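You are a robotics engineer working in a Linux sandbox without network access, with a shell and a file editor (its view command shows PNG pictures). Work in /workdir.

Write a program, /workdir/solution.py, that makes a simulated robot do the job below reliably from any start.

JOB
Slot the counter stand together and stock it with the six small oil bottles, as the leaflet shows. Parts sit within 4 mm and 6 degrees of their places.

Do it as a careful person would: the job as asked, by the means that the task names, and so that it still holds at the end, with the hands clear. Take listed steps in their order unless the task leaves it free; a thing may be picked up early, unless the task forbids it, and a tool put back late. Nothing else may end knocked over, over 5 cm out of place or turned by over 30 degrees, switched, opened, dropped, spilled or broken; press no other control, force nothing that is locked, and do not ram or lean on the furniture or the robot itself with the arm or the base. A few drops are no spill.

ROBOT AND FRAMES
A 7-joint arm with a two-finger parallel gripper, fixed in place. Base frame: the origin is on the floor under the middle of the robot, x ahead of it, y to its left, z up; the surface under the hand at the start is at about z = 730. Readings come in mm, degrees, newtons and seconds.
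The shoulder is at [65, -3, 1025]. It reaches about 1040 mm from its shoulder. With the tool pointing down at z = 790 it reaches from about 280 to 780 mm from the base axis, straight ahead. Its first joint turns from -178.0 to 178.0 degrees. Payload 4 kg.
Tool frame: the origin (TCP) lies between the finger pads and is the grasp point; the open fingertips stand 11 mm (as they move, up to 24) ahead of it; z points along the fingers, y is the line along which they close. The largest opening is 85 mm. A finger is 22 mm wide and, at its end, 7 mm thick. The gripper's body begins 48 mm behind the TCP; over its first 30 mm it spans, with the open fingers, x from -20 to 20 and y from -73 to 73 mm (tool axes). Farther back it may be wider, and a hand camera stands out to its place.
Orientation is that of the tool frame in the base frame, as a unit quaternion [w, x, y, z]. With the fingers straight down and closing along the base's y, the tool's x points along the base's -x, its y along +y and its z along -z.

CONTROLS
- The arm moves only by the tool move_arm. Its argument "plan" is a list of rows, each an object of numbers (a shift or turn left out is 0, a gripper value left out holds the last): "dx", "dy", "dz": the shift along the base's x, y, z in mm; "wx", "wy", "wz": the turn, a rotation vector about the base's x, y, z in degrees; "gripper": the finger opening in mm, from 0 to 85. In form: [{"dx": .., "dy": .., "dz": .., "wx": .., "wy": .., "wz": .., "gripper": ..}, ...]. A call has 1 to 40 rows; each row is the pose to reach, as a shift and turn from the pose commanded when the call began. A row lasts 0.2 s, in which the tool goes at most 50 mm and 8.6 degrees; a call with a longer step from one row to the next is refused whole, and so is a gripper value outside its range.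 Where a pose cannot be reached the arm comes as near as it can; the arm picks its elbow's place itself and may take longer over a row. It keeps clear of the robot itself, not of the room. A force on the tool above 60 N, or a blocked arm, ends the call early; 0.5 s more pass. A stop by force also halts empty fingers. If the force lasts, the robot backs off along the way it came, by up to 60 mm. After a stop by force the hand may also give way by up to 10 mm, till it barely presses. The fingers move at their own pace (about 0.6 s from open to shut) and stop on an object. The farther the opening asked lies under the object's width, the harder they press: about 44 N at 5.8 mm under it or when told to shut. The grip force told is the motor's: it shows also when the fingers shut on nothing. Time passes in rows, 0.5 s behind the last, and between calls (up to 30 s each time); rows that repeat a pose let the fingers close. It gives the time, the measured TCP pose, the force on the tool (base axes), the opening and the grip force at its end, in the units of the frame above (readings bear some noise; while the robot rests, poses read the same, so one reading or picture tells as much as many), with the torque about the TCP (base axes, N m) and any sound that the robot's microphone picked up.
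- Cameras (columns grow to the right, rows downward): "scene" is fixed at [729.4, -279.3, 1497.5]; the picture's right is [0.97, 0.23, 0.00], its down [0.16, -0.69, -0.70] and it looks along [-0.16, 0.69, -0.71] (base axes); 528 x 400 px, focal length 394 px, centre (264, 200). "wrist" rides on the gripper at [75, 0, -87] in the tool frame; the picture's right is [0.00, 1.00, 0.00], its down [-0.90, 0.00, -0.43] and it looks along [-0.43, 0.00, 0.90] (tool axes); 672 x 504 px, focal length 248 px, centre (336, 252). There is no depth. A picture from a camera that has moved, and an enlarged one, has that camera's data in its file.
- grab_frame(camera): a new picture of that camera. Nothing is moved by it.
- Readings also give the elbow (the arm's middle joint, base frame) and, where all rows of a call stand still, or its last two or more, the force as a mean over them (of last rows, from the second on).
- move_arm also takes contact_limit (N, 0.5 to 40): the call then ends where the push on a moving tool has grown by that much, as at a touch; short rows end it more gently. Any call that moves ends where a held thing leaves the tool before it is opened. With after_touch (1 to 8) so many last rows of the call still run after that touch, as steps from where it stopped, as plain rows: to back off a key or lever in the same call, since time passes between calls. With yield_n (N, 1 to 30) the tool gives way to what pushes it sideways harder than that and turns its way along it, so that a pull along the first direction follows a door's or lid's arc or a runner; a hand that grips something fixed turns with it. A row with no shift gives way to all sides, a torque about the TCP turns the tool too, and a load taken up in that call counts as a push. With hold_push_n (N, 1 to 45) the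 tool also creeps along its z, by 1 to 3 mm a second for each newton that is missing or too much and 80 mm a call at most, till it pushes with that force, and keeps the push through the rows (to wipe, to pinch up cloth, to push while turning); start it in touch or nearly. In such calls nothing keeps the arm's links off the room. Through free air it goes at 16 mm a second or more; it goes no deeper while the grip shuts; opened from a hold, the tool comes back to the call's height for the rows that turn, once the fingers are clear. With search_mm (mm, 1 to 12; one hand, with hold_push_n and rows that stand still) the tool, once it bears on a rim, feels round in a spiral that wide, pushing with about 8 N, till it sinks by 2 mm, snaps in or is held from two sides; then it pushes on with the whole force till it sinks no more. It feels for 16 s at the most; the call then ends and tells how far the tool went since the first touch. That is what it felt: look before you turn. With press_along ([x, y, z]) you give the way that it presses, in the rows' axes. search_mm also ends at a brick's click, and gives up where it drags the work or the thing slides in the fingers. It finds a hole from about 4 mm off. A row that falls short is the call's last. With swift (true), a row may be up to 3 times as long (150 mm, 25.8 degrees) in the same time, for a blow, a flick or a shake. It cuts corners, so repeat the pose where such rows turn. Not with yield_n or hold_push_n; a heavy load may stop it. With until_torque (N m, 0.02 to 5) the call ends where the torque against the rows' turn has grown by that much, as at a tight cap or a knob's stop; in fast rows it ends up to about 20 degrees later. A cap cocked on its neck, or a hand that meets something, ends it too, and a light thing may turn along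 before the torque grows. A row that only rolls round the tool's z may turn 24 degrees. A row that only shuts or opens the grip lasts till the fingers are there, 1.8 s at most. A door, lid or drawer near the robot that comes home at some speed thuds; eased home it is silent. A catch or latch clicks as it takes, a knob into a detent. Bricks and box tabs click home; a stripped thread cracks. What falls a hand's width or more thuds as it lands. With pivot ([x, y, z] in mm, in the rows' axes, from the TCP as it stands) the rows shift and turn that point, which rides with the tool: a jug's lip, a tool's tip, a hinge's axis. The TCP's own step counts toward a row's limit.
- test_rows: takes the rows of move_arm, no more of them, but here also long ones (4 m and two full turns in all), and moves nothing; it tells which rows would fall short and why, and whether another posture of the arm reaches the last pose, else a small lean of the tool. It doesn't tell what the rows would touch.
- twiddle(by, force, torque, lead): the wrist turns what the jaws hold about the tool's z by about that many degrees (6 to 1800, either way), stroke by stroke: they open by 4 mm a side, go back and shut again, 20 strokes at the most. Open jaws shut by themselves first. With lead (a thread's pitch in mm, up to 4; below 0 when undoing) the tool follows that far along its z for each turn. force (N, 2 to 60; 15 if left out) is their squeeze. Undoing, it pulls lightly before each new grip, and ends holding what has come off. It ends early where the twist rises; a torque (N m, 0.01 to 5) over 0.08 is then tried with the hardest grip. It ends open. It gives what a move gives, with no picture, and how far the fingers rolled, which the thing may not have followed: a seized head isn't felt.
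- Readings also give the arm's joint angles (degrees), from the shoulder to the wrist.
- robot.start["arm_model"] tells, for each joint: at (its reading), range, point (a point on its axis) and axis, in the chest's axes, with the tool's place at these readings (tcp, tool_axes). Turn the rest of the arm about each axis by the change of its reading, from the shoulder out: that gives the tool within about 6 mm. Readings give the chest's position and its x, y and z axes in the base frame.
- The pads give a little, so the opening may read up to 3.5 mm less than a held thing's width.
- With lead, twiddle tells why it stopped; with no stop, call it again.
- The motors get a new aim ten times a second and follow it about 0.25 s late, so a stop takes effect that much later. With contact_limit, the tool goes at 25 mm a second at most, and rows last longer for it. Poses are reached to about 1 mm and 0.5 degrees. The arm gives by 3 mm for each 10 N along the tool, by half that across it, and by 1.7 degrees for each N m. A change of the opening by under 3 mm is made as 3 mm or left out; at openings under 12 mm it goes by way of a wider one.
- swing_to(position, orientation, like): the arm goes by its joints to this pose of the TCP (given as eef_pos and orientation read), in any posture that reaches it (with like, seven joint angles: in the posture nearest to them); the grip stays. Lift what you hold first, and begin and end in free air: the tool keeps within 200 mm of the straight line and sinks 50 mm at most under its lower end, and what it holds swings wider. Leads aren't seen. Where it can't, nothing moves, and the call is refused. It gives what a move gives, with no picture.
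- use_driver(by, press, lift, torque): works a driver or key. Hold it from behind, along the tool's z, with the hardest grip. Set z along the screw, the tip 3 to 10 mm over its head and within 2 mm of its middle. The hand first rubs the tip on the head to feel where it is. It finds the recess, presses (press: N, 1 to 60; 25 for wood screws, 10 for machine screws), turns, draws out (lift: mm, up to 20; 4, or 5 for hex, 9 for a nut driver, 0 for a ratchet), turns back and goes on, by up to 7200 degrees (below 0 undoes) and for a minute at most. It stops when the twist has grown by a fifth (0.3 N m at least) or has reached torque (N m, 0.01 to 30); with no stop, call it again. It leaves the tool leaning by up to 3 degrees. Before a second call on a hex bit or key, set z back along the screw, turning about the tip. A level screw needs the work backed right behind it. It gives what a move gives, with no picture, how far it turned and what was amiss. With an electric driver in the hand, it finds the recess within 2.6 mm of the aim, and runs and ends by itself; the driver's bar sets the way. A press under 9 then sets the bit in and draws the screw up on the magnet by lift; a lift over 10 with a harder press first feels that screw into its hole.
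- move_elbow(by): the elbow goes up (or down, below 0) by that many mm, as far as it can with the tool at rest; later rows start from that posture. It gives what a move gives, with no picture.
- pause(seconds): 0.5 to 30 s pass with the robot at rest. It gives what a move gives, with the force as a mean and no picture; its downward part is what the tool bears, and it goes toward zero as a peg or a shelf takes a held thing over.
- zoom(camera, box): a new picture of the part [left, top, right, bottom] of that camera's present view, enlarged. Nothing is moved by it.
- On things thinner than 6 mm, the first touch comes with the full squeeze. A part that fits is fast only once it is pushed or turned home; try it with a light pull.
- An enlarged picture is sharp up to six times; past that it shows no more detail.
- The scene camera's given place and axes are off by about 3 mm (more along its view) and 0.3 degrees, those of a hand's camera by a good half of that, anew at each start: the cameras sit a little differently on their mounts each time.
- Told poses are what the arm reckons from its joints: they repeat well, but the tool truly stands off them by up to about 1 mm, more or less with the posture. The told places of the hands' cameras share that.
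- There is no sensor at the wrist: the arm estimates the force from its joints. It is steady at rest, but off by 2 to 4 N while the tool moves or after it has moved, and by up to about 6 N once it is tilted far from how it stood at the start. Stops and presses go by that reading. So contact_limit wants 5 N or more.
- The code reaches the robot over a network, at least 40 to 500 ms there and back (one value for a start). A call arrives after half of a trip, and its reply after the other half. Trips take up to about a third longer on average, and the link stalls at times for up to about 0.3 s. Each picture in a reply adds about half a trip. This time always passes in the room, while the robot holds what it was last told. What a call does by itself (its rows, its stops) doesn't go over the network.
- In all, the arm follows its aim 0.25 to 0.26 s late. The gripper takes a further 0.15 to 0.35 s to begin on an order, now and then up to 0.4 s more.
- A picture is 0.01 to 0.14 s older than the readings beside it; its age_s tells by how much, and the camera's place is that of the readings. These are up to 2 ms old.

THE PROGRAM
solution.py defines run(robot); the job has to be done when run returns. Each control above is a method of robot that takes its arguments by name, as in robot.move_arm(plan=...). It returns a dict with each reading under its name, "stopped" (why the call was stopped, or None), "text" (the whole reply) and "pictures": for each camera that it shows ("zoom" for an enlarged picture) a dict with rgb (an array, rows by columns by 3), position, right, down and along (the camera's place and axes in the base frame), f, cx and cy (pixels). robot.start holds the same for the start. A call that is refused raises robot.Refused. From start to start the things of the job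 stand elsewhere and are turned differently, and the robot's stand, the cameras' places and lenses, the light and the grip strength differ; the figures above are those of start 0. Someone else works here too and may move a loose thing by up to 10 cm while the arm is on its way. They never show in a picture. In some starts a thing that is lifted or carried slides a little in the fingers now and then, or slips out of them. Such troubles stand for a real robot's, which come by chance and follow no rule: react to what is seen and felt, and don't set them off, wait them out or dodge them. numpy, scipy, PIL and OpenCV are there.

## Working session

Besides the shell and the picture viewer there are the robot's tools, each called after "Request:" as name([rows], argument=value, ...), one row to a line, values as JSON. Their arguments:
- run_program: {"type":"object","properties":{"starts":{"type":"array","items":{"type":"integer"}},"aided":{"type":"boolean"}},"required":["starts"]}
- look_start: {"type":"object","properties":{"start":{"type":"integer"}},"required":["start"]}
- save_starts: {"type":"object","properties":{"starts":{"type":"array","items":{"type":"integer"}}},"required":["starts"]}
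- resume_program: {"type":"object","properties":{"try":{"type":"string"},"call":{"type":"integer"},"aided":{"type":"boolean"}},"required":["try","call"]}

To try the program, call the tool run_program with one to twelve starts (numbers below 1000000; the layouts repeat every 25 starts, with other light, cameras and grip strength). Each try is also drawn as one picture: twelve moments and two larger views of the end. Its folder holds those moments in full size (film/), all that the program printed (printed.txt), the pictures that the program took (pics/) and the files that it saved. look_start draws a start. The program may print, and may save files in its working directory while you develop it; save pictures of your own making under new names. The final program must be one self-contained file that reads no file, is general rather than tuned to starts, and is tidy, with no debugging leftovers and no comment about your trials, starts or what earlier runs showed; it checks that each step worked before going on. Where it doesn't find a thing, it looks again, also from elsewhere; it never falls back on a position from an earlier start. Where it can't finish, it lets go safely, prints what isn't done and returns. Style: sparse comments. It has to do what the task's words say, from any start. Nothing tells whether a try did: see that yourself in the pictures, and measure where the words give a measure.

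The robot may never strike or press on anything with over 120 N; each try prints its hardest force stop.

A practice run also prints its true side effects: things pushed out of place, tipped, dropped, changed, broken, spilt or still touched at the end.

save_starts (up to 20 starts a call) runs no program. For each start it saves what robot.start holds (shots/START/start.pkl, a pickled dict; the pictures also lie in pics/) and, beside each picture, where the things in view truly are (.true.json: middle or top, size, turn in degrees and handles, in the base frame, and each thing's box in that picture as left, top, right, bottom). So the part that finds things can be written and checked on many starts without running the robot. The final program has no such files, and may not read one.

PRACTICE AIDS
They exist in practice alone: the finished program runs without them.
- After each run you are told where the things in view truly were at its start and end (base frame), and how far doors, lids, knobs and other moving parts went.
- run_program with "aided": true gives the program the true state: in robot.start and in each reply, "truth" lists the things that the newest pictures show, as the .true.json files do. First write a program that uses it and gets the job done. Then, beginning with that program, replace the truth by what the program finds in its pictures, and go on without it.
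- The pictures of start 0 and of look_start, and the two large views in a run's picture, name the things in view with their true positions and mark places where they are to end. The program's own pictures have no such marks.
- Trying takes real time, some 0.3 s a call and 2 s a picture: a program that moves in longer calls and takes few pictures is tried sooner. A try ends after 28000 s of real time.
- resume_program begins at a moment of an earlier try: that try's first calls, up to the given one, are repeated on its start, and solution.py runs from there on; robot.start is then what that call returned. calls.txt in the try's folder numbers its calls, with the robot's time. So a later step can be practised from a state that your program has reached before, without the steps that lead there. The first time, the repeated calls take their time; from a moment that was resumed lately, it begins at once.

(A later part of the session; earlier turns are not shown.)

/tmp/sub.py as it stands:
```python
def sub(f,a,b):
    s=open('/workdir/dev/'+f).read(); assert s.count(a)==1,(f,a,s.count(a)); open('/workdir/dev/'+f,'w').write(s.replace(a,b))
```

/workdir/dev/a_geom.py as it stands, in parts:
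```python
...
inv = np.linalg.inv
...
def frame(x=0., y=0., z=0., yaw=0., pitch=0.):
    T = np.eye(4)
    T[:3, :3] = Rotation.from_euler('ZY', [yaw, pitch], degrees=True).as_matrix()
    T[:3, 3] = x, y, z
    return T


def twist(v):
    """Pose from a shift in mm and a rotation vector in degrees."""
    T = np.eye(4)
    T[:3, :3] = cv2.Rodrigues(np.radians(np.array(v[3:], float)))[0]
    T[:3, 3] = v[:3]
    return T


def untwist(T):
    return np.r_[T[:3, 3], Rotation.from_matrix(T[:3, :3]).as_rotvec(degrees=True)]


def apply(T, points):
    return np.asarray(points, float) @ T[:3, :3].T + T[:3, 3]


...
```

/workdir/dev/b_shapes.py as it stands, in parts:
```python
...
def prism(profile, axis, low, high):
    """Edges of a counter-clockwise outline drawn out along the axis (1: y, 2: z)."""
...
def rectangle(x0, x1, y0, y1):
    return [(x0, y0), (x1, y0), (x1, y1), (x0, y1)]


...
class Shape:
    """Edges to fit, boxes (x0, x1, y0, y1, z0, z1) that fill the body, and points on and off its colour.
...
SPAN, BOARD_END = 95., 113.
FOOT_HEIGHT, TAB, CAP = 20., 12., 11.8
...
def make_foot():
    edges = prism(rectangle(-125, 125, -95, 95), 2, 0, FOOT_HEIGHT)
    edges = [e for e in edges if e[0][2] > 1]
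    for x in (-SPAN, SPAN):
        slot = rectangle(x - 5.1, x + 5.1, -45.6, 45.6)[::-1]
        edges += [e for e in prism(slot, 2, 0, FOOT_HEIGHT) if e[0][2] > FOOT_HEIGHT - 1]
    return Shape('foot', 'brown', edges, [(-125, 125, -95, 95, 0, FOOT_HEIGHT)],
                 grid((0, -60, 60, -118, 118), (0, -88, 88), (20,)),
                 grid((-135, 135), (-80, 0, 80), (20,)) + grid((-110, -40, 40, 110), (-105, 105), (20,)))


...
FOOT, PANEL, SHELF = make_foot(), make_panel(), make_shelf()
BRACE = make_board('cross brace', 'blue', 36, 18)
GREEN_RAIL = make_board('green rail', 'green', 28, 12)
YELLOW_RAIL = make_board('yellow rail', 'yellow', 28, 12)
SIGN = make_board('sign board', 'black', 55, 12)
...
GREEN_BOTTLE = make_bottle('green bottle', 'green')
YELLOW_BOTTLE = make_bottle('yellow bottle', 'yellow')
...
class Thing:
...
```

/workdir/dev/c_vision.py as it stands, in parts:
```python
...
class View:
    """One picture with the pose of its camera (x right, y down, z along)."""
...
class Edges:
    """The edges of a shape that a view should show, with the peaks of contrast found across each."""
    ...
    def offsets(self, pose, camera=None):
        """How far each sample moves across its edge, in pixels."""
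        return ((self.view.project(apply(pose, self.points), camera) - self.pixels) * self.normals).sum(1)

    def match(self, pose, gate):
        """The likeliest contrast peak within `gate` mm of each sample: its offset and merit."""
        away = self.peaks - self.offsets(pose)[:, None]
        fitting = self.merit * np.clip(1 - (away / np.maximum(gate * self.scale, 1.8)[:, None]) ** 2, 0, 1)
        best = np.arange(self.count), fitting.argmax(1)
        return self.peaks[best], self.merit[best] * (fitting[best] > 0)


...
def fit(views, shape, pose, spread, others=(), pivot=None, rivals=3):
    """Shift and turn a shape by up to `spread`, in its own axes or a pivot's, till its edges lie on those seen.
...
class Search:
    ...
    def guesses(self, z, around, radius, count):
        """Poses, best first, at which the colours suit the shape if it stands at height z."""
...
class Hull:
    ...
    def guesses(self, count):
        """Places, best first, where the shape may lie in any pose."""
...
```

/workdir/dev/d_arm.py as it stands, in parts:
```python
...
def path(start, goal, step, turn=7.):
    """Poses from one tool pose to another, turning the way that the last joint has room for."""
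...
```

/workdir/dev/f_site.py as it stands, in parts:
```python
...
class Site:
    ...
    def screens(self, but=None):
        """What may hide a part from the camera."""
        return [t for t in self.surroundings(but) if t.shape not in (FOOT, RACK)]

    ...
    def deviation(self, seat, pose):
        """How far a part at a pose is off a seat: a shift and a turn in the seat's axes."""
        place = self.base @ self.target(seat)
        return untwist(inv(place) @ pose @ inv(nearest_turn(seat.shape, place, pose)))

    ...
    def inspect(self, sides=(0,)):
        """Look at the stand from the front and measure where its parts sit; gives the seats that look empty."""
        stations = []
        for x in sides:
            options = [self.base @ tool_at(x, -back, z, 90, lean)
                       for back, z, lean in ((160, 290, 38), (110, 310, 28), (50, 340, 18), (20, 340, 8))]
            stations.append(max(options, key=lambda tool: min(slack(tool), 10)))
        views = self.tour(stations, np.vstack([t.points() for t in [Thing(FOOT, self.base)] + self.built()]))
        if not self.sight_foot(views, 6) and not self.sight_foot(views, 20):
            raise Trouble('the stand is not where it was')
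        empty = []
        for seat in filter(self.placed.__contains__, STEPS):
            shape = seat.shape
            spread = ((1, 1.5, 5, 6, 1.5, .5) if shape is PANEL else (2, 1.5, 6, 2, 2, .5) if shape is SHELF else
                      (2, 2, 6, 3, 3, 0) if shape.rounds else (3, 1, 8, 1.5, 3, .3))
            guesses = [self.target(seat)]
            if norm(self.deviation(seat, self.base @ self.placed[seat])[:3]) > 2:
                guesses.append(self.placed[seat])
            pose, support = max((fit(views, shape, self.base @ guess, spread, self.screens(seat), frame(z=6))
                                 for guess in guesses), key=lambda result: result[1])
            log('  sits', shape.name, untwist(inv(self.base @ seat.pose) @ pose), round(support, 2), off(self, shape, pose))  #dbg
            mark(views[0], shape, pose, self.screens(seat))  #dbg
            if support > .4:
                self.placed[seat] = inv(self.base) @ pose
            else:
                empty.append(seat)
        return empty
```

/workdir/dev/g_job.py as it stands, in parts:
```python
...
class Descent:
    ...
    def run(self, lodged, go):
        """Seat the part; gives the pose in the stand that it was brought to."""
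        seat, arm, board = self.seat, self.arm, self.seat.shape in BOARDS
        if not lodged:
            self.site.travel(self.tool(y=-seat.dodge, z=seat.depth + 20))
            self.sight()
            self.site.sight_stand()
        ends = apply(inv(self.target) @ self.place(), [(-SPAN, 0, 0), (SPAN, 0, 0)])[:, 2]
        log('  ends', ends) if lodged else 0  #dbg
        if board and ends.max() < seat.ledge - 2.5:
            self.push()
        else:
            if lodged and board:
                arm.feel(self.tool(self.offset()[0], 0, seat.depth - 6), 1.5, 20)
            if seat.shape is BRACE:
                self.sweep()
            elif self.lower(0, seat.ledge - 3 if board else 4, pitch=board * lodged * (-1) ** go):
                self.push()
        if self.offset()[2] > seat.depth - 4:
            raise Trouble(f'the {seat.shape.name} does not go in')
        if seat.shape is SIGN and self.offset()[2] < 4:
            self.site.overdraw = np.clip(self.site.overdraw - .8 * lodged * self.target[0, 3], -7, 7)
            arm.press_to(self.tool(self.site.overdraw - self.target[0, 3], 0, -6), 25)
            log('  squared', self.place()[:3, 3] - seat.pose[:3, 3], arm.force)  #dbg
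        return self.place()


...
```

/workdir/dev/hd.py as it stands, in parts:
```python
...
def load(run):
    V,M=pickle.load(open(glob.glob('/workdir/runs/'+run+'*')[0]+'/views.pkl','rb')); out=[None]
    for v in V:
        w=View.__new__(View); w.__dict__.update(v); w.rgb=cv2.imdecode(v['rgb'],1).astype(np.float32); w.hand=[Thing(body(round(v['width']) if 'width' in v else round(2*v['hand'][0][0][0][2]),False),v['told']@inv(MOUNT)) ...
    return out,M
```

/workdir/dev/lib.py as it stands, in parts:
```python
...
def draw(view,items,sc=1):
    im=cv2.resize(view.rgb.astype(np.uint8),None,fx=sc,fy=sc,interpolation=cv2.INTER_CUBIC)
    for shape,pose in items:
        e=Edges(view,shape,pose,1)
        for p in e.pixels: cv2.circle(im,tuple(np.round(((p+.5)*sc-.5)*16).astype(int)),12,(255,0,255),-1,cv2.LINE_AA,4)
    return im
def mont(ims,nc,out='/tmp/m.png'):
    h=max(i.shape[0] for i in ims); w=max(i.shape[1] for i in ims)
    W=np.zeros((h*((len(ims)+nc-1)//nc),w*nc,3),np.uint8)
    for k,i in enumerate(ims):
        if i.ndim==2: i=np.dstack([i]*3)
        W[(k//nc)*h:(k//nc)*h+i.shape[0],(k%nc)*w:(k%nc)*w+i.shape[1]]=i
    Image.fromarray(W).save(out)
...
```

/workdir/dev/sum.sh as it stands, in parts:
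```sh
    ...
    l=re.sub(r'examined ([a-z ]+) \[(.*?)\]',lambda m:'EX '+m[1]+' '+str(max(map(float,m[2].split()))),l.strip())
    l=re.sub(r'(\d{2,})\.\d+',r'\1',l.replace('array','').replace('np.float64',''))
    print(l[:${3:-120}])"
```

```bash
cd /workdir; cat dev/c_vision.py
```

```text
# ---------------------------------------------------------------- pictures

def tints(rgb):
    """Log ratios of red to green and green to blue, and log brightness."""
    v = np.log(rgb + 8.)
    return np.stack([v[..., 0] - v[..., 1], v[..., 1] - v[..., 2], v.mean(-1)], -1)


def table_tint(rgb):
    t = tints(np.asarray(rgb, np.float32)[::4, ::4]).reshape(-1, 3)
    wood = (t[:, 0] > -.05) & (t[:, 0] < .3) & (t[:, 1] > .13) & (t[:, 1] < .6) & (t[:, 2] > 4.3)
    return np.median(t[wood] if wood.sum() > 200 else t, axis=0)


def likeness(rgb, colour, wood):
    """How well pixels match a colour (0 to 1), judged against the table's wood."""
    def ramp(v, zero, one):
        return np.clip((v - zero) / (one - zero), 0, 1)
    rg, gb, light = np.moveaxis(tints(rgb) - wood.astype(np.float32), -1, 0)
    name = COLOURS[colour]
    if name == 'red':
        return ramp(rg, .18, .32) * ramp(gb, .12, .0)
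    if name == 'blue':
        return ramp(gb, -.24, -.34) * ramp(rg, -.04, -.12)
    if name == 'green':
        return ramp(rg, -.1, -.2) * ramp(gb, -.2, -.08)
    if name == 'yellow':
        return ramp(gb, .1, .28) * ramp(rg, -.08, 0) * ramp(rg, .35, .25)
    if name == 'white':
        return ramp(gb, -.08, -.14) * ramp(light, -.6, -.3) * ramp(rg, .03, -.03) * ramp(rg, -.24, -.16)
    if name == 'black':
        return ramp(light, -.35, -.6) * ramp(rg, .05, -.01) * ramp(rg, -.24, -.16) * ramp(gb, .02, -.08)
    return ramp(light, -.1, -.3) * ramp(gb, .06, -.01) * ramp(rg, -.09, -.03) * ramp(rg, .3, .2)


class View:
    """One picture with the pose of its camera (x right, y down, z along)."""

    def __init__(self, picture, wood):
        u, _, vt = np.linalg.svd(np.array([picture[k] for k in ('right', 'down', 'along')], float).T)
        self.told = np.eye(4)
        self.told[:3, :3], self.told[:3, 3] = u @ vt, picture['position']
        self.pose = self.told
        self.f, self.centre = picture['f'], np.array([picture['cx'], picture['cy']]) - .5
        self.rgb = np.asarray(picture['rgb'], np.float32)
        self.wood = wood
        self.hand = []

    def project(self, points, pose=None):
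        pose = self.pose if pose is None else pose
        q = (np.asarray(points, float) - pose[:3, 3]) @ pose[:3, :3]
        return q[..., :2] / np.maximum(q[..., 2:], 1.) * self.f + self.centre

    def shows(self, pixels, margin=0):
        h, w = self.rgb.shape[:2]
        return np.all((pixels >= margin) & (pixels <= (w - 1 - margin, h - 1 - margin)), axis=-1)

    def free_sight(self, things, colour):
        """How far each pixel sees past known things; not at all where one of this colour shows."""
        patches = []
        for thing in things:
            for box in thing.shape.boxes:
                points = apply(thing.pose, corners(box))
                near = norm(points - self.pose[:3, 3], axis=1).min() * (thing.shape.colour != colour)
                patches.append((near, self.project(points).clip(-9999, 9999).round().astype(np.int32)))
        depth = np.full(self.rgb.shape[:2], 9999, np.float32)
        for near, outline in sorted(patches, key=lambda patch: -patch[0]):
            cv2.fillConvexPoly(depth, cv2.convexHull(outline), float(near))
        return cv2.erode(depth, np.ones((3, 3), np.uint8))


def hidden(points, eye, pose, boxes, grow):
    """Which points the boxes of a body at `pose` hide from the eye."""
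    T = inv(pose)
    p = apply(T, points)[:, None]
    d = apply(T, eye) - p
    d[np.abs(d) < 1e-9] = 1e-9
    a, b = (boxes[:, 0::2] - grow - p) / d, (boxes[:, 1::2] + grow - p) / d
    enter, leave = np.minimum(a, b).max(2), np.maximum(a, b).min(2)
    return ((enter < leave) & (leave > 0) & (enter < 1)).any(1)


def limbs(shape, eye):
    """The edges along which the round stretches of a shape meet the eye."""
    out = []
    for radius, low, high in shape.rounds:
        if norm(eye[:2]) > 1.3 * radius:
            for way in (1, -1):
                a = np.arctan2(eye[1], eye[0]) + way * np.arccos(radius / norm(eye[:2]))
                n = np.array([np.cos(a), np.sin(a), 0.])
                ahead = .3 * way * np.array([n[1], -n[0], 0.])
                out += edge(n * radius + (0, 0, low), n * radius + (0, 0, high), n + ahead, n - ahead, 2.)
    return out


class Edges:
    """The edges of a shape that a view should show, with the peaks of contrast found across each."""

    def __init__(self, view, shape, pose, reach, others=()):
        self.view = view
        eye = apply(inv(pose), view.pose[:3, 3])
        points, tangents, n1, n2, colours = shape.points, shape.tangents, shape.n1, shape.n2, shape.colours
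        extra = limbs(shape, eye)
        if extra:
            points, tangents, n1, n2 = (np.vstack([a, b]) for a, b in zip((points, tangents, n1, n2), zip(*extra)))
            colours = np.full(len(points), shape.colour)
        distance = norm(eye - points, axis=1)
        f1, f2 = ((n * (eye - points)).sum(1) / distance for n in (n1, n2))
        world = apply(pose, points)
        pixels = view.project(world)
        keep = (np.maximum(f1, f2) > .03) & view.shows(pixels, 4)
        keep[keep] = ~hidden(points[keep], eye, np.eye(4), shape.boxes, -1.3)
        for thing in [*view.hand, *others]:
            keep[keep] = ~hidden(world[keep], view.pose[:3, 3], thing.pose, thing.shape.boxes, .3)
        self.points, self.pixels, self.scale = points[keep], pixels[keep], view.f / distance[keep]
        self.count = len(self.points)
        if not self.count:
            return
        along = view.project(apply(pose, self.points + tangents[keep] * .1)) - self.pixels
        along /= norm(along, axis=1)[:, None] + 1e-9
        self.normals = along[:, ::-1] * (1, -1)
        front = np.where((f1 > f2)[:, None], n2, n1) + .01 * (n1 + n2)
        outward = view.project(apply(pose, self.points + front[keep] * .1)) - self.pixels
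        self.normals *= np.where((outward * self.normals).sum(1) < 0, -1, 1)[:, None]
        self.outline = np.minimum(f1, f2)[keep] < 0
        half = int(min(200, reach * self.scale.max() + 8))
        lines = self.pixels[:, None] + np.arange(-half, half + 1)[:, None] * self.normals[:, None]
        rgb = 0
        for t in (-2, -1, 0, 1, 2):
            at = (lines + t * along[:, None]).astype(np.float32)
            rgb += cv2.remap(view.rgb, at[..., 0], at[..., 1], cv2.INTER_LINEAR, borderMode=cv2.BORDER_REPLICATE) / 5
        slope = norm(ndimage.gaussian_filter1d(rgb, 1.1, axis=1, order=1), axis=2) * view.shows(lines)
        own = np.zeros_like(slope)
        for colour in np.unique(colours[keep]):
            rows = colours[keep] == colour
            own[rows] = likeness(rgb[rows], colour, view.wood)
        within, beyond = np.maximum(np.roll(own, 2, axis=1), np.roll(own, 4, axis=1)), np.roll(own, -3, axis=1)
        within = np.where(self.outline[:, None], within * (1 - .4 * beyond), np.maximum(within, beyond))
        before, after = np.roll(slope, 1, axis=1), np.roll(slope, -1, axis=1)
        merit = slope ** 2 / (slope ** 2 + (1 + .025 * rgb.mean(2)) ** 2) * (.25 + .75 * within)
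        merit *= (slope > before) & (slope >= after)
        merit[:, [0, 1, 2, 3, -3, -2, -1]] = 0
        place = np.arange(-half, half + 1) + .5 * (before - after) / np.minimum(before - 2 * slope + after, -1e-6)
        best = np.argsort(-merit, axis=1)[:, :8]
        self.peaks, self.merit = (np.take_along_axis(a, best, 1) for a in (place.clip(-half, half), merit))

    def offsets(self, pose, camera=None):
        """How far each sample moves across its edge, in pixels."""
        return ((self.view.project(apply(pose, self.points), camera) - self.pixels) * self.normals).sum(1)

    def match(self, pose, gate):
        """The likeliest contrast peak within `gate` mm of each sample: its offset and merit."""
        away = self.peaks - self.offsets(pose)[:, None]
        fitting = self.merit * np.clip(1 - (away / np.maximum(gate * self.scale, 1.8)[:, None]) ** 2, 0, 1)
        best = np.arange(self.count), fitting.argmax(1)
        return self.peaks[best], self.merit[best] * (fitting[best] > 0)


def settle(J, peaks, merit, widths, x, prior):
    """Draw each row of x toward where samples that move by J @ x lie on contrast peaks; gives them best first."""
    rows = np.arange(len(J))
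    for width in widths:
        away = peaks - (x @ J.T)[..., None]
        fitting = merit / (1 + (away / width[:, None]) ** 2) ** 2
        k = fitting.argmax(2)
        weight = np.take_along_axis(fitting, k[..., None], 2)[..., 0]
        score = weight.mean(1) - .01 * ((x + prior) ** 2).sum(1)
        weight = weight / width ** 2
        normal = np.einsum('mr,ri,rj->mij', weight, J, J, optimize=True) + 3 * np.eye(len(prior))
        x = np.linalg.solve(normal, ((weight * peaks[rows, k]) @ J - 3 * prior)[..., None])[..., 0]
        order = np.argsort(-score)[:max(20, len(x) * 2 // 3)]
        x, score = x[order], score[order]
    return x, score


def fit(views, shape, pose, spread, others=(), pivot=None, rivals=3):
    """Shift and turn a shape by up to `spread`, in its own axes or a pivot's, till its edges lie on those seen.

    Gives the pose and the share of the outline that the pictures bear out.
    """
    spread = np.array(spread, float)
    free = np.flatnonzero(spread)
    centre = frame(*shape.middle) if pivot is None else pivot
    travel = spread * np.r_[1, 1, 1, np.radians(np.abs(shape.radii @ centre[:3, :3] ** 2))]

    def moved(x):
        v = np.zeros(6)
        v[free] = x * spread[free]
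        return pose @ centre @ twist(v) @ inv(centre)

    def measure(x, reach):
        sets = [e for e in (Edges(view, shape, moved(x), reach, others) for view in views) if e.count]
        if sum(e.count for e in sets) < 20:
            return None
        steps = [moved(x + .01 * d) for d in np.eye(len(free))]
        J = np.vstack([np.stack([e.offsets(T) for T in steps], 1) / .01 for e in sets])
        return J, *(np.concatenate([getattr(e, name) for e in sets]) for name in ('peaks', 'merit', 'scale', 'outline'))

    def refine(x):
        for widths in ((1., .7, .5), (.4, .3, .3, .3)):
            found = measure(x, 2.5)
            if not found:
                return -1., x, 0.
            J, peaks, merit, scale, outline = found
            (step,), (score,) = settle(J, peaks, merit, [np.hypot(.7, w * scale) for w in widths], 0 * x[None], x)
            x = x + step
        close = np.abs(peaks - (J @ step)[:, None]) < np.hypot(.9, .45 * scale)[:, None]
        return score, x, float((close & (merit > .35)).any(1)[outline].sum() / max(outline.sum(), 20))

    zero = np.zeros(len(free))
    found = measure(zero, norm(travel))
    if not found:
        return pose, 0.
    J, peaks, merit, scale, _ = (a[::1 + len(a) // 300] for a in found)
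    starts = np.vstack([zero, np.random.default_rng(0).uniform(-1, 1, (80 * rivals, len(free)))])
    widths = [np.hypot(1., w * scale) for w in np.geomspace(max(1., travel.max() / 4), .5, 8)]
    distinct = []
    for x in settle(J, peaks, merit, widths, starts, zero)[0]:
        if len(distinct) < rivals and all(np.abs((x - other) * travel[free]).max() > 1 for other in distinct):
            distinct.append(x)
    _, x, support = max(map(refine, distinct), key=lambda result: result[0])
    return moved(x), support


class Search:
    """Finds a shape by its colour in a set of views, given the things that are known."""

    def __init__(self, views, shape, others):
        self.views, self.shape, self.others = views, shape, others
        self.like = [np.pad(cv2.GaussianBlur(likeness(v.rgb, shape.colour, v.wood), (0, 0), .8), 1) for v in views]
        self.free = [np.pad(v.free_sight([*v.hand, *others], shape.colour), 1) for v in views]

    def seen(self, points):
        """For each point, the sum of its likeness over the views that show it, and their number."""
        total, looks = np.zeros(points.shape[:-1]), np.zeros(points.shape[:-1])
        for view, like, free in zip(self.views, self.like, self.free):
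            k = (view.project(points) + 1.5).astype(int)
            k = k[..., 1].clip(0, like.shape[0] - 1), k[..., 0].clip(0, like.shape[1] - 1)
            shown = norm(points - view.pose[:3, 3], axis=-1) < free[k]
            total += like[k] * shown
            looks += shown
        return total, looks

    def score(self, inside, outside):
        (on, on_looks), (off, off_looks) = self.seen(inside), self.seen(outside)
        return (on / (on_looks + .15)).mean(-1) - (off.sum(-1) + .3) / (off_looks.sum(-1) + 1)

    def guesses(self, z, around, radius, count):
        """Poses, best first, at which the colours suit the shape if it stands at height z."""
        shape = self.shape
        inside, outside = shape.inside + (0, 0, z), shape.outside + (0, 0, z)
        anchor = inside[0] * (1, 1, 0)
        steps = np.arange(-radius, radius + 1, 6. if shape is FOOT else 3.)
        spots = np.array(np.meshgrid(around[0] + steps, around[1] + steps, [0.])).reshape(3, -1).T
        total, looks = self.seen(spots + (0, 0, inside[0, 2]))
        spots = spots[total > .45 * np.maximum(looks, 1)]
        turn = 1 if shape.rounds else 360 if shape is PANEL else 180
        scored = []
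        for yaw in np.arange(0, turn, 3.):
            R = frame(yaw=yaw)
            total, looks = self.seen(spots[:, None] + apply(R, inside[[len(inside) // 2, -1]] - anchor))
            at = spots[total.sum(1) >= .3 * looks.sum(1)]
            score = self.score(*(at[:, None] + apply(R, points - anchor) for points in (inside, outside)))
            scored.append(np.c_[score, at - apply(R, anchor), np.full(len(at), yaw)])
        scored = np.vstack(scored)
        scored = scored[scored[:, 0] > .15]
        out = []
        while len(scored) and len(out) < count:
            _, x, y, _, yaw = scored[scored[:, 0].argmax()]
            out.append(frame(x, y, z, yaw))
            apart = np.abs((scored[:, 4] - yaw + turn / 2) % turn - turn / 2)
            scored = scored[(norm(scored[:, 1:3] - (x, y), axis=1) > 18) | (apart > 12)]
        return out

    def weigh(self, guess, spread):
        """The part as fitted near a guess, with a merit of up to 2 for its colours and edges."""
        shape = self.shape
        pose, support = fit(self.views, shape, guess, spread, self.others, rivals=2)
        tests = [(shape.on, shape.off)] * bool(spread[2]) + [(shape.inside, shape.outside)] * bool(pose[2, 2] > .99)
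        return support + max(self.score(apply(pose, on), apply(pose, off)) for on, off in tests), Thing(shape, pose)


def ranked(rated):
    return sorted(rated, key=lambda pair: -pair[0])


class Hull:
    """The share of views in which each cell of a space over the table has the colour of a shape."""

    def __init__(self, search, around, radius, step):
        self.shape, self.step = search.shape, step
        self.low = np.array([around[0] - radius, around[1] - radius, TABLE + 2 - step])
        cells = np.indices([int(length / step) for length in (2 * radius, 2 * radius, 260)])
        total, looks = search.seen(self.low + step * np.moveaxis(cells, 0, -1))
        self.share = total / (looks + .3)
        self.share[..., 0] = -1

    def score(self, turn, middle):
        """How well the shape fills the hull, for rotation matrices and places of its middle."""
        def at(points):
            p = (points - self.shape.middle) @ turn.swapaxes(-1, -2) + middle[..., None, :]
            return ndimage.map_coordinates(self.share, np.moveaxis(p - self.low, -1, 0) / self.step,
                                           order=1, mode='nearest')
        return at(self.shape.on).mean(-1) - at(self.shape.off).clip(0).mean(-1)

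    def climb(self, spot, n=500):
        """The best of many random poses around a spot, each improved by random steps."""
        rng = np.random.default_rng(0)
        rolls = np.where(rng.random(n) < .6, rng.choice((-90, 90), n), rng.uniform(-180, 180, n))
        turn = Rotation.from_euler('ZYX', np.c_[rng.uniform(-180, 180, n), rng.normal(0, 12, n), rolls], degrees=True)
        middle = spot + turn.apply(self.shape.middle - self.shape.on.mean(0)) + rng.normal(0, (10, 10, 5), (n, 3))
        turn = turn.as_matrix()
        score = self.score(turn, middle)
        for k, size in enumerate(np.geomspace(14, 1.5, 90)):
            steps = rng.normal(0, size, (n, 6)) * (rng.random((n, 6)) < .5)
            new_turn = turn @ Rotation.from_rotvec(steps[:, 3:] / self.shape.radii).as_matrix()
            new_middle = middle + np.einsum('nij,nj->ni', turn, steps[:, :3])
            new_score = self.score(new_turn, new_middle)
            better = new_score > score
            turn[better], middle[better], score[better] = new_turn[better], new_middle[better], new_score[better]
            if k % 15 == 14:
                best = np.repeat(np.argsort(-score), 2)[:n]
                turn, middle, score = turn[best], middle[best], score[best]
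        pose = frame(*middle[0])
        pose[:3, :3] = turn[0]
        return score[0], Thing(self.shape, pose @ frame(*-self.shape.middle))

    def guesses(self, count):
        """Places, best first, where the shape may lie in any pose."""
        blobs, n = ndimage.label(self.share > .55, np.ones((3, 3, 3)))
        sizes = np.bincount(blobs.ravel())[1:] * self.step ** 3
        labels = [k + 1 for k in np.argsort(-sizes)[:10] if sizes[k] > 1500]
        spots = [self.low + self.step * np.array(c) for c in ndimage.center_of_mass(blobs > 0, blobs, labels)]
        out = []
        for score, thing in ranked(map(self.climb, spots)):
            log('    hull', self.shape.name, round(score, 2), thing.middle(), off(self, self.shape, thing.pose))  #dbg
            if score > .25 and not any(map(thing.overlaps, out)):
                out.append(thing)
        return out[:count]
```

```bash
cd /workdir; cat > /tmp/fv.py <<'EOF'
import sys,pickle,cv2,numpy as np
exec(open('/workdir/dev/lib.py').read())
run=glob.glob('/workdir/runs/'+sys.argv[1]+'*')[0]
V,M=pickle.load(open(run+'/views.pkl','rb'))
def mk(i):
    v=V[i-1]; w=View.__new__(View); w.told=v['told']; w.pose=v['pose']; w.f=v['f']; w.centre=v['centre']; w.wood=v['wood']
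    w.rgb=cv2.imdecode(v['rgb'],1).astype(np.float32)
    w.hand=[]
    return w,v
EOF
cat dev/lib.py; cat dev/t_fit.py | head -30
```

```text
import sys,pickle,json,glob,os
from PIL import Image
def src(*names):
    return ''.join(open('/workdir/dev/'+n).read() for n in names)
def draw(view,items,sc=1):
    im=cv2.resize(view.rgb.astype(np.uint8),None,fx=sc,fy=sc,interpolation=cv2.INTER_CUBIC)
    for shape,pose in items:
        e=Edges(view,shape,pose,1)
        for p in e.pixels: cv2.circle(im,tuple(np.round(((p+.5)*sc-.5)*16).astype(int)),12,(255,0,255),-1,cv2.LINE_AA,4)
    return im
def mont(ims,nc,out='/tmp/m.png'):
    h=max(i.shape[0] for i in ims); w=max(i.shape[1] for i in ims)
    W=np.zeros((h*((len(ims)+nc-1)//nc),w*nc,3),np.uint8)
    for k,i in enumerate(ims):
        if i.ndim==2: i=np.dstack([i]*3)
        W[(k//nc)*h:(k//nc)*h+i.shape[0],(k%nc)*w:(k%nc)*w+i.shape[1]]=i
    Image.fromarray(W).save(out)
def loadpic(path):
    d=json.load(open(path.replace('.png','.json'))); d['rgb']=np.array(Image.open(path).convert('RGB')); return d
def truth_items(tr):
    out=[]
    for t in tr:
        n=t['name']; c=t['centre']; z=t['foot_top_z'][0]
        m={'stand foot':FOOT,'side panel':PANEL,'cross brace':BRACE,'yellow price rail':YELLOW_RAIL,'green price rail':GREEN_RAIL,'sign board':SIGN,'bottle shelf':SHELF,'small palm oil bottle':YELLOW_BOTTLE,'small coconut oil bottle':GREEN_BOTTLE}.get(n)
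        if m: out.append((m,frame(c[0],c[1],z,t['yaw']+(90 if m is PANEL else 0))))
    return out
# in-hand fits from perturbed starts
exec(open('/workdir/dev/hd.py').read())
SH={s.name:s for s in (PANEL,SHELF,BRACE,SIGN,GREEN_RAIL,YELLOW_RAIL,GREEN_BOTTLE,YELLOW_BOTTLE)}
rng=np.random.default_rng(0); res={}
t0=time.time(); n=0
for run in sys.argv[1:]:
    V,M=load(run); groups={}
    for i,name,pose,px in M:
        v=V[i+1]
        if v.held==name: groups.setdefault(pose.tobytes(),(name,pose,[]))[2].append(i+1)
    for name,pose,ids in groups.values():
        sh=SH[name]; views=[V[i] for i in ids]; tool=views[0].told@inv(MOUNT); g=views[0].grip
        part=tool@g; pivot=apply(inv(g),(0,0,12)); P=frame(*pivot)
        spread=((0,1.5,9,0,0,1) if sh in BOARDS else (.3,1.5,9,1,3,0) if sh.rounds else (2,1.5,9,1,6,1))
        outs=[]
        for k in range(6):
            d=rng.uniform(-.55,.55,6)*spread*(k>0)
            p,s=fit(views,sh,part@P@twist(d)@inv(P),spread,pivot=pivot); n+=1
            outs.append(np.r_[untwist(inv(part@P)@p@P),s])
        outs=np.array(outs); med=np.median(outs,0); bad=(np.abs(outs-med)[:,[2,4]].max(1)>1.).sum()
        res.setdefault(name,[]).append(bad)
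        if bad or med[6]<.7 or abs(med[2])>1.3: print(run,ids,name,'bad',bad,'med',med,'z',outs[:,2].round(1))
print({k:(sum(v),6*len(v)) for k,v in res.items()},round((time.time()-t0)/n,2),'s/fit')
```

```bash
cd /workdir; cat dev/hd.py; cat > /tmp/a.py <<'EOF'
exec(open('/workdir/dev/hd.py').read())
V,M=load('042_start18')
ims=[]
for i in (103,108):
    v=V[i]
    print(i, V[i].base[:3,3], V[i+1].base[:3,3])
    ims.append(draw(v,[(FOOT,V[i+1].base)],1))
mont(ims,2)
EOF
python /tmp/a.py
```

```text
exec(open('/workdir/dev/lib.py').read()); exec(src('a_geom.py','b_shapes.py','c_vision.py'))
import time
np.set_printoptions(precision=2,suppress=True,linewidth=170)
MOUNT=frame(75,0,-87,pitch=-25.5)@frame(yaw=90)
def load(run):
    V,M=pickle.load(open(glob.glob('/workdir/runs/'+run+'*')[0]+'/views.pkl','rb')); out=[None]
    for v in V:
        w=View.__new__(View); w.__dict__.update(v); w.rgb=cv2.imdecode(v['rgb'],1).astype(np.float32); w.hand=[Thing(body(round(v['width']) if 'width' in v else round(2*v['hand'][0][0][0][2]),False),v['told']@inv(MOUNT))]; out.append(w)
    return out,M
103 [516.36 350.61 730.  ] [516.42 350.31 730.  ]
108 [516.46 350.67 730.  ] [513.92 347.97 730.  ]
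```

View /tmp/m.png

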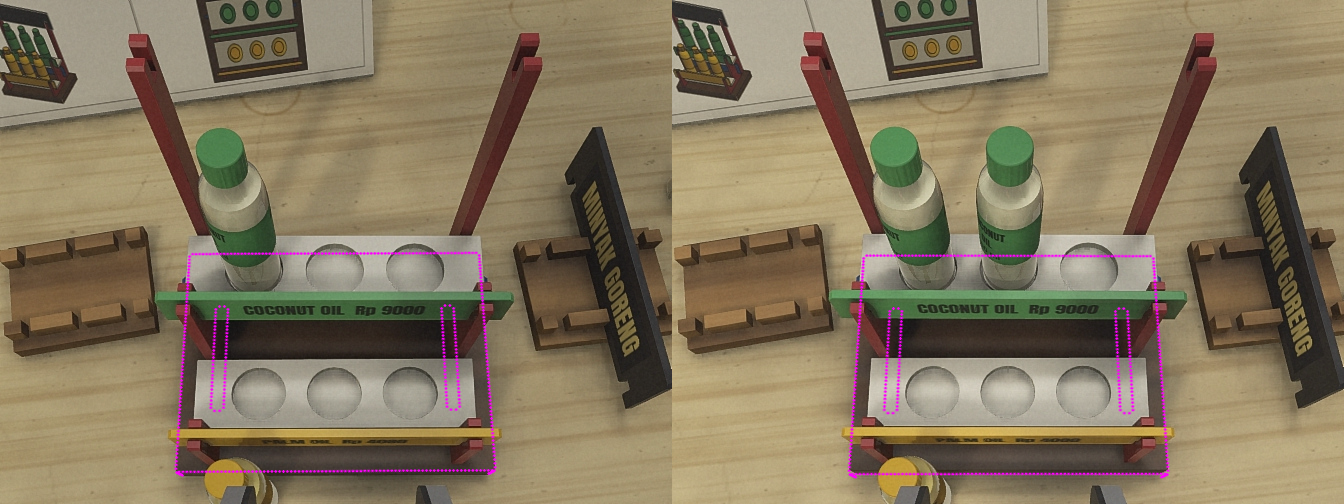

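```bash
cd /workdir; for f in runs/039* runs/042*; do echo -n "$f "; grep 'sits side panel' $f/log.txt | sed 's/.*panel \[ *//' | awk '{v=$1; if (v<0) v=-v; if (v>1.2) b++; n++} END {print n, b+0}'; done; for s in 19 39; do grep -v ' miss ' runs/042_start$s/log.txt | sed 's/  */ /g' | grep -B22 -A1 'TROUBLE' | cut -c1-110 | grep -vE 'shelf|rail'; done; grep 'sits cross brace' runs/042_start39/log.txt | sed 's/  */ /g' | tail -6
```

```text
runs/039_start12 50 0
runs/039_start13 37 0
runs/039_start14 9 0
runs/039_start15 33 0
runs/039_start16 31 2
runs/039_start17 33 0
runs/042_start18 45 16
runs/042_start19 37 0
runs/042_start20 37 0
runs/042_start21 31 0
runs/042_start22 45 0
runs/042_start39 45 2
[93|453] fingers 42 42.5 
[94|457] foot [ 0.07 -0.91 0. 0. 0. -0.02] 0.93
[94|457] sits side panel [-0.58 -0.04 -0.21 0.44 0.11 -0.29] 0.85 
[94|457] sits side panel [-0.44 0.17 0.11 0.01 0.1 -0.11] 0.86 
[94|457] sits cross brace [ 0.24 -0.43 0. 0. 0. 0.04] 0.0 
[94|457] sits green bottle [ 0.28 2. -2.15 0.32 0.05 -0. ] 0.88 
[94|457] sits green bottle [ 1.81 1.97 -0.68 0.54 -0.02 -0. ] 0.97 
[94|457] sits green bottle [ 1.43 3.07 -3.77 -0.06 0.02 -0. ] 0.9 
[94|457] sits yellow bottle [ 0.23 0.18 -1.67 0.09 0.01 0. ] 0.93 
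[94|457] sits yellow bottle [ 0.43 1.12 -1.89 -0.15 -0.1 -0. ] 0.81 
[94|457] lean [0.4, 0.0] 
[94|457] plan 0.2
[94|457] stage lodged green bottle 2
[94|459] fingers 30 30.5 
[94|460] swing [29.1, 23.0, -0.5, 69.3, 0.3, 87.6, 0.2] [30. 23. 0. 69. -0. 88. 0.] [-0.28 0.12 -0.09 -0.14 0.
[94|460] pick green bottle [ -4.14 0. 125.94] lean 15 firm [ 36. 35. 0. 81. 9. 51. -31.]
[94|461] fingers 42 42.5 
[95|465] sight [-3.2 -0.94 -0. -0. 0. 0. ] 0.49 
[95|465] TROUBLE the green bottle is not where it was None
[95|467] fingers 30 30.5 
[111|576] foot [ 0.22 -0.94 0. 0. 0. 0.01] 0.94
[111|576] sits side panel [-0.54 -0.32 -0.4 -0.06 0.3 -0.29] 0.87 
[111|576] sits side panel [-0.47 0.28 -0.19 -0.01 0.17 0.12] 0.89 
[111|576] sits cross brace [ 0.05 -0.32 0. 0. 0. -0.01] 0.0 
[111|576] sits green bottle [-0.23 1.71 -2.37 0.26 0.11 0. ] 0.88 
[111|576] sits green bottle [-0.29 2.23 -4.07 -0.19 -0.02 0. ] 0.97 
[111|576] sits green bottle [ 0.71 2.26 -3.09 -0.02 -0.07 0. ] 0.9 
[111|576] sits yellow bottle [-1.61 1.05 -1.12 0.02 0.12 0. ] 0.94 
[111|576] sits yellow bottle [ 0.31 0.13 -1.52 -0.2 -0.1 0. ] 0.93 
[111|576] sits yellow bottle [-0.01 -0.26 -2.12 -0.23 -0.12 -0. ] 0.96 
[111|576] lean [-0.1, -0.0] 
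[111|576] plan 0.3
[111|576] stage lodged green bottle 2
[111|578] fingers 30 30.4 
[111|579] swing [24.9, 23.4, -1.7, 68.7, 0.5, 87.8, -0.3] [26. 23. 0. 69. -0. 88. 0.] [ 0.35 0.45 -0.05 0.09 0
[111|579] pick green bottle [ -4.14 0. 125.94] lean 15 firm [ 37. 40. 0. 72. 11. 57. -41.]
[111|580] fingers 42 42.6 
[112|584] sight [-3.14 -1.73 0. -0. 0. -0. ] 0.36 
[112|584] TROUBLE the green bottle is not where it was None
[112|586] fingers 30 30.4 
[106|548] sits cross brace [ 0.07 -0.45 0. 0. 0. -0.02] 0.0 
[111|576] sits cross brace [ 0.05 -0.32 0. 0. 0. -0.01] 0.0 
[128|635] sits cross brace [ 0.2 2.77 0.7 0.01 -0.1 -0.02] 0.7 
[135|672] sits cross brace [ 0.05 -0.33 0. 0. 0. 0.03] 0.0 
[142|706] sits cross brace [-0.04 -0.52 0. 0. 0. -0.03] 0.0 
[145|715] sits cross brace [ 0.08 2.58 -4.55 0.3 -0.47 -0.01] 0.75 
```

```bash
cd /workdir; cat > dev/t_foot.py <<'EOF'
# foot fits in the looks at the stand: with and without the lower edges
exec(open('/workdir/dev/hd.py').read())
from multiprocessing import Pool
SH={s.name:s for s in (PANEL,SHELF,BRACE,SIGN,GREEN_RAIL,YELLOW_RAIL,GREEN_BOTTLE,YELLOW_BOTTLE)}
def foot(low):
    edges = prism(rectangle(-125, 125, -95, 95), 2, 0, FOOT_HEIGHT)
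    edges = [e for e in edges if e[0][2] > low]
    for x in (-SPAN, SPAN):
        slot = rectangle(x - 5.1, x + 5.1, -45.6, 45.6)[::-1]
        edges += [e for e in prism(slot, 2, 0, FOOT_HEIGHT) if e[0][2] > FOOT_HEIGHT - 1]
    return Shape('foot', 'brown', edges, [(-125, 125, -95, 95, 0, FOOT_HEIGHT)])
F=[foot(1),foot(-1)]
def one(run):
    V,M=load(run); groups={}
    for i,name,pose,px in M:
        if name in SH and V[i+1].held is None: groups.setdefault(i+1,[]).append(Thing(SH[name],pose))
    rows=[]
    for i,things in groups.items():
        P=[t for t in things if t.shape is PANEL]
        if len(P)<2 or len(things)<3 or i+1>=len(V): continue
        base=V[i+1].base
        if max(abs(apply(inv(base),t.pose[:3,3])[1]) for t in P)>8: continue
        ref=base@frame(0,np.mean([apply(inv(base),apply(t.pose,(0,0,50)))[1] for t in P]))
        row=[i,len(things)]
        for f in F:
            for dy in (0,-3,3):
                p,s=fit([V[i]],f,ref@frame(.5,dy),(6,6,0,0,0,2),things)
                row+=[untwist(inv(ref)@p)[1],s]
        rows.append(row)
    r=np.array(rows)
    return run,len(r),[( int((np.abs(r[:,2+6*k:8+6*k:2])>1.5).sum()), round(np.median(r[:,2+6*k:8+6*k:2]),2), round(np.min(r[:,3+6*k:8+6*k:2]),2), round(np.median(r[:,3+6*k:8+6*k:2]),2)) for k in range(2)]
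runs=[os.path.basename(p) for a in sys.argv[1:] for p in sorted(glob.glob('/workdir/runs/'+a+'*'))]
with Pool(4) as p:
    for r in p.imap(one,runs): print(str(r).replace('np.float64',''))
EOF
nproc; OMP_NUM_THREADS=1 timeout 550 python dev/t_foot.py 042 039_start12 039_start13 039_start15 039_start16 039_start17
```

```text
2
('042_start18', 21, [(25, (0.04), (0.77), (0.93)), (0, (0.16), (0.85), (0.93))])
('042_start19', 17, [(6, (0.34), (0.82), (0.94)), (0, (0.21), (0.95), (0.97))])
('042_start20', 17, [(1, (0.33), (0.79), (0.98)), (0, (0.16), (0.95), (0.99))])
('042_start21', 14, [(0, (0.39), (0.91), (0.96)), (0, (0.27), (0.95), (0.97))])
('042_start22', 21, [(0, (0.41), (0.92), (0.97)), (0, (0.27), (0.95), (0.98))])
('042_start39', 21, [(6, (0.29), (0.68), (0.95)), (0, (0.14), (0.86), (0.97))])
('039_start12', 19, [(0, (0.38), (0.92), (0.96)), (0, (0.23), (0.95), (0.98))])
('039_start13', 17, [(0, (0.25), (0.91), (0.95)), (0, (0.13), (0.91), (0.97))])
('039_start15', 15, [(0, (0.2), (0.82), (0.96)), (0, (0.07), (0.96), (0.98))])
('039_start16', 14, [(5, (0.6), (0.78), (0.95)), (0, (0.45), (0.95), (0.97))])
('039_start17', 15, [(2, (0.43), (0.85), (0.97)), (0, (0.31), (0.96), (0.98))])
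```

```bash
cd /workdir; cat > dev/t_foot2.py <<'EOF'
exec(open('/workdir/dev/t_foot.py').read().split('def one')[0])
def cal(views,base,FOOT):
    for v in views: v.pose=v.told
    start, x = fit(views, FOOT, base, (10, 10, 0, 0, 0, 3))[0], np.zeros(9)
    def foot(x): return start @ frame(x[6], x[7], 0, x[8])
    def misses(x):
        return np.concatenate([(e.offsets(foot(x), e.view.told @ twist(x[:6])) - offset) * merit
                               for e, offset, merit in found] + [x[:6] * (.3, .3, .3, 3, 3, 3)])
    for gate in (6, 4, 2, 1, .8):
        sets = [Edges(view, FOOT, foot(x), gate) for view in views]
        found = [(e, *e.match(foot(x), gate)) for e in sets if e.count]
        x = least_squares(misses, x, loss='soft_l1', f_scale=.5).x
        for view in views: view.pose = view.told @ twist(x[:6])
    return x[:6], foot(x)[:2,3], fit(views, FOOT, foot(x), (1, 1, 0, 0, 0, .3))[1]
for run in [os.path.basename(p) for a in sys.argv[1:] for p in sorted(glob.glob('/workdir/runs/'+a+'*'))]:
    V,M=load(run); a,b=(cal(V[3:8],V[3].base,f) for f in F)
    print(run,a[0],b[0]-a[0],b[1]-a[1],round(a[2],2),round(b[2],2))
    out=[]
    for f in F:
        for v in V[1:3]: v.pose=v.told
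        p,s=fit(V[1:3],f,V[3].base@frame(3,-3),(10,10,0,0,0,4),rivals=2); out+=[p[:2,3]-a[1],round(s,2)]
    print('    first',*out)
EOF
OMP_NUM_THREADS=1 timeout 550 python dev/t_foot2.py 042 039
```

```text
042_start18 [-0.33 -0.39 -4.68 -0.2   0.15  0.14] [ 0.02  0.01  0.01 -0.   -0.    0.  ] [-0.01 -0.01] 1.0 0.98
    first [-0.9  -1.56] 0.49 [-0.73 -1.38] 0.57
042_start19 [-0.71  0.19 -4.16 -0.09 -0.04  0.12] [0. 0. 0. 0. 0. 0.] [0. 0.] 0.99 0.99
    first [0.59 0.51] 0.56 [0.94 0.26] 0.66
042_start20 [-0.49 -1.35  1.77 -0.17  0.03  0.07] [0. 0. 0. 0. 0. 0.] [0. 0.] 1.0 1.0
    first [-0.24  0.32] 0.93 [ 0.39 -0.11] 0.94
042_start21 [-0.28  0.24 -6.52 -0.24  0.09  0.12] [0. 0. 0. 0. 0. 0.] [0. 0.] 1.0 1.0
    first [-5.68  4.45] 0.42 [-2.94  2.05] 0.36
042_start22 [-0.14  0.84 -3.74  0.03 -0.02  0.09] [0. 0. 0. 0. 0. 0.] [0. 0.] 1.0 1.0
    first [-1.81 -0.48] 0.7 [-1.98 -0.31] 0.69
042_start39 [-0.78 -0.53  2.39 -0.13 -0.05  0.02] [0. 0. 0. 0. 0. 0.] [0. 0.] 1.0 1.0
    first [ 2.03 -1.01] 0.74 [ 2.14 -1.11] 0.74
039_start12 [-1.11  1.31 -1.27  0.03  0.    0.02] [ 0.03 -0.05 -0.03 -0.   -0.01  0.01] [0.03 0.02] 1.0 0.99
    first [1.64 0.42] 0.8 [1.65 0.39] 0.73
039_start13 [ 1.45  3.32 -2.59  0.13 -0.13 -0.04] [0. 0. 0. 0. 0. 0.] [0. 0.] 0.98 0.98
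    first [ 1.14 -0.01] 0.62 [ 1.19 -0.06] 0.59
039_start14 [-0.49  0.56 -1.96 -0.15 -0.03 -0.07] [0. 0. 0. 0. 0. 0.] [0. 0.] 0.98 0.98
    first [ 0.92 -0.35] 0.89 [ 0.91 -0.34] 0.88
039_start15 [-1.18  0.73 -2.57  0.16 -0.05  0.01] [0. 0. 0. 0. 0. 0.] [0. 0.] 0.99 0.99
    first [ 0.73 -3.16] 0.83 [ 0.57 -3.  ] 0.83
039_start16 [ 0.7  -0.77 -4.35 -0.02  0.11 -0.02] [0. 0. 0. 0. 0. 0.] [0. 0.] 1.0 1.0
    first [-2.2  -0.03] 0.7 [-1.99 -0.23] 0.72
039_start17 [-0.18  0.92  2.26  0.04 -0.12 -0.01] [0. 0. 0. 0. 0. 0.] [0. 0.] 0.99 0.99
    first [0.81 0.83] 0.79 [1.04 0.57] 0.74
```

```bash
cd /workdir; cp -r dev /tmp/dev_bak10; cat /tmp/sub.py; python - <<'EOF'
exec(open('/tmp/sub.py').read())
sub('/workdir/dev/b_shapes.py',"""    edges = [e for e in edges if e[0][2] > 1]
""","")
sub('/workdir/dev/f_site.py',"""                                 for guess in guesses), key=lambda result: result[1])
""","""                                 for guess in guesses), key=lambda result: result[1])
            if self.deviation(seat, pose)[2] < -1:  # no part can sit lower than its seat
                pose, support = fit(views, shape, self.base @ guesses[0], np.multiply(spread, (1, 1, 0, 1, 1, 1)),
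                                    self.screens(seat), frame(z=6))
""")
sub('/workdir/dev/g_job.py',"if self.offset()[2] > seat.depth - 4:","if self.offset()[2] > max(seat.depth - 4, 4):")
EOF
cat > /tmp/a.py <<'EOF'
exec(open('/workdir/dev/hd.py').read())
SH={s.name:s for s in (PANEL,SHELF,BRACE,SIGN,GREEN_RAIL,YELLOW_RAIL,GREEN_BOTTLE,YELLOW_BOTTLE)}
for run in [os.path.basename(p) for a in sys.argv[1:] for p in sorted(glob.glob('/workdir/runs/'+a+'*'))]:
    V,M=load(run); groups={}
    for i,name,pose,px in M:
        if name in SH and V[i+1].held is None: groups.setdefault(i+1,[]).append(Thing(SH[name],pose))
    rows=[]
    for i,things in groups.items():
        if len(things)<8 or i+1>=len(V): continue
        base,_=fit([V[i]],FOOT,V[i+1].base,(6,6,0,0,0,2),things)
        for t in things:
            if t.shape.rounds:
                p=apply(inv(base),t.pose[:3,3]); g=t.shape is GREEN_BOTTLE
                tg=base@frame(57*round(p[0]/57),39 if g else -39,8+(74 if g else 32))
                o=[u for u in things if u is not t]
                a,sa=fit([V[i]],t.shape,tg,(2,2,6,3,3,0),o,frame(z=6)); b,sb=fit([V[i]],t.shape,tg,(2,2,0,3,3,0),o,frame(z=6))
                rows.append(np.r_[g,untwist(inv(tg)@a)[:4],sa,untwist(inv(tg)@b)[:4],sb])
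    r=np.array(rows)
    print(run,len(r),'free y',r[:,2].min().round(1),r[:,2].max().round(1),'z',r[:,3].min().round(1),r[:,3].max().round(1),'s',r[:,5].min().round(2),'| pinned y',r[:,7].min().round(1),r[:,7].max().round(1),'tilt',abs(r[:,9]).max().round(1),'s',r[:,10].min().round(2))
EOF
OMP_NUM_THREADS=1 timeout 560 python /tmp/a.py 042 039_start16 039_start13
```

```text
def sub(f,a,b):
    s=open('/workdir/dev/'+f).read(); assert s.count(a)==1,(f,a,s.count(a)); open('/workdir/dev/'+f,'w').write(s.replace(a,b))
042_start18 42 free y -0.1 4.4 z -3.1 4.3 s 0.6 | pinned y -0.7 4.4 tilt 1.9 s 0.7
042_start19 42 free y 0.0 4.5 z -3.2 3.0 s 0.64 | pinned y -0.1 4.5 tilt 1.4 s 0.69
042_start20 33 free y -0.1 2.3 z -2.9 -0.9 s 0.82 | pinned y -0.5 1.6 tilt 0.8 s 0.79
042_start21 37 free y -0.3 2.8 z -2.3 0.9 s 0.78 | pinned y -0.5 1.9 tilt 0.9 s 0.75
042_start22 33 free y 0.3 2.2 z -2.9 -1.1 s 0.82 | pinned y -0.1 1.5 tilt 0.7 s 0.7
042_start39 44 free y -0.2 4.6 z -3.3 1.2 s 0.64 | pinned y -0.6 4.6 tilt 0.8 s 0.63
039_start16 34 free y 0.1 3.8 z -2.4 2.2 s 0.67 | pinned y -0.0 4.6 tilt 0.9 s 0.75
039_start13 36 free y -0.4 2.5 z -3.9 -1.0 s 0.73 | pinned y -0.4 1.8 tilt 0.9 s 0.67Traceback (most recent call last):
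  File "<stdin>", line 2, in <module>
  File "<string>", line 2, in sub
FileNotFoundError: [Errno 2] No such file or directory: '/workdir/dev//workdir/dev/b_shapes.py'
```

```bash
cd /workdir; python - <<'EOF'
exec(open('/tmp/sub.py').read())
sub('b_shapes.py',"""    edges = [e for e in edges if e[0][2] > 1]
""","")
sub('f_site.py',"""                                 for guess in guesses), key=lambda result: result[1])
""","""                                 for guess in guesses), key=lambda result: result[1])
            if self.deviation(seat, pose)[2] < -1:  # no part can sit lower than its seat
                pose, support = fit(views, shape, self.base @ guesses[0], np.multiply(spread, (1, 1, 0, 1, 1, 1)),
                                    self.screens(seat), frame(z=6))
""")
sub('g_job.py',"if self.offset()[2] > seat.depth - 4:","if self.offset()[2] > max(seat.depth - 4, 4):")
EOF
OMP_NUM_THREADS=1 timeout 560 python /tmp/a.py 042 039_start16 039_start13
```

```text
042_start18 42 free y -0.0 2.6 z -3.3 0.0 s 0.84 | pinned y -0.5 2.0 tilt 0.7 s 0.67
042_start19 42 free y 0.1 2.5 z -3.2 0.5 s 0.72 | pinned y -0.1 2.0 tilt 0.8 s 0.67
042_start20 33 free y 0.1 2.4 z -2.9 -0.7 s 0.82 | pinned y -0.3 1.8 tilt 0.8 s 0.79
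042_start21 37 free y -0.2 2.9 z -2.3 1.0 s 0.78 | pinned y -0.4 2.1 tilt 0.9 s 0.75
042_start22 33 free y 0.4 2.3 z -2.9 -0.8 s 0.82 | pinned y 0.0 1.7 tilt 0.6 s 0.7
042_start39 44 free y -0.0 2.7 z -3.6 -1.1 s 0.79 | pinned y -0.4 1.8 tilt 0.8 s 0.63
039_start16 34 free y 0.3 2.3 z -2.3 0.2 s 0.78 | pinned y 0.2 2.0 tilt 0.9 s 0.75
039_start13 36 free y -0.4 2.6 z -3.9 -1.0 s 0.73 | pinned y -0.4 2.0 tilt 0.9 s 0.67
```

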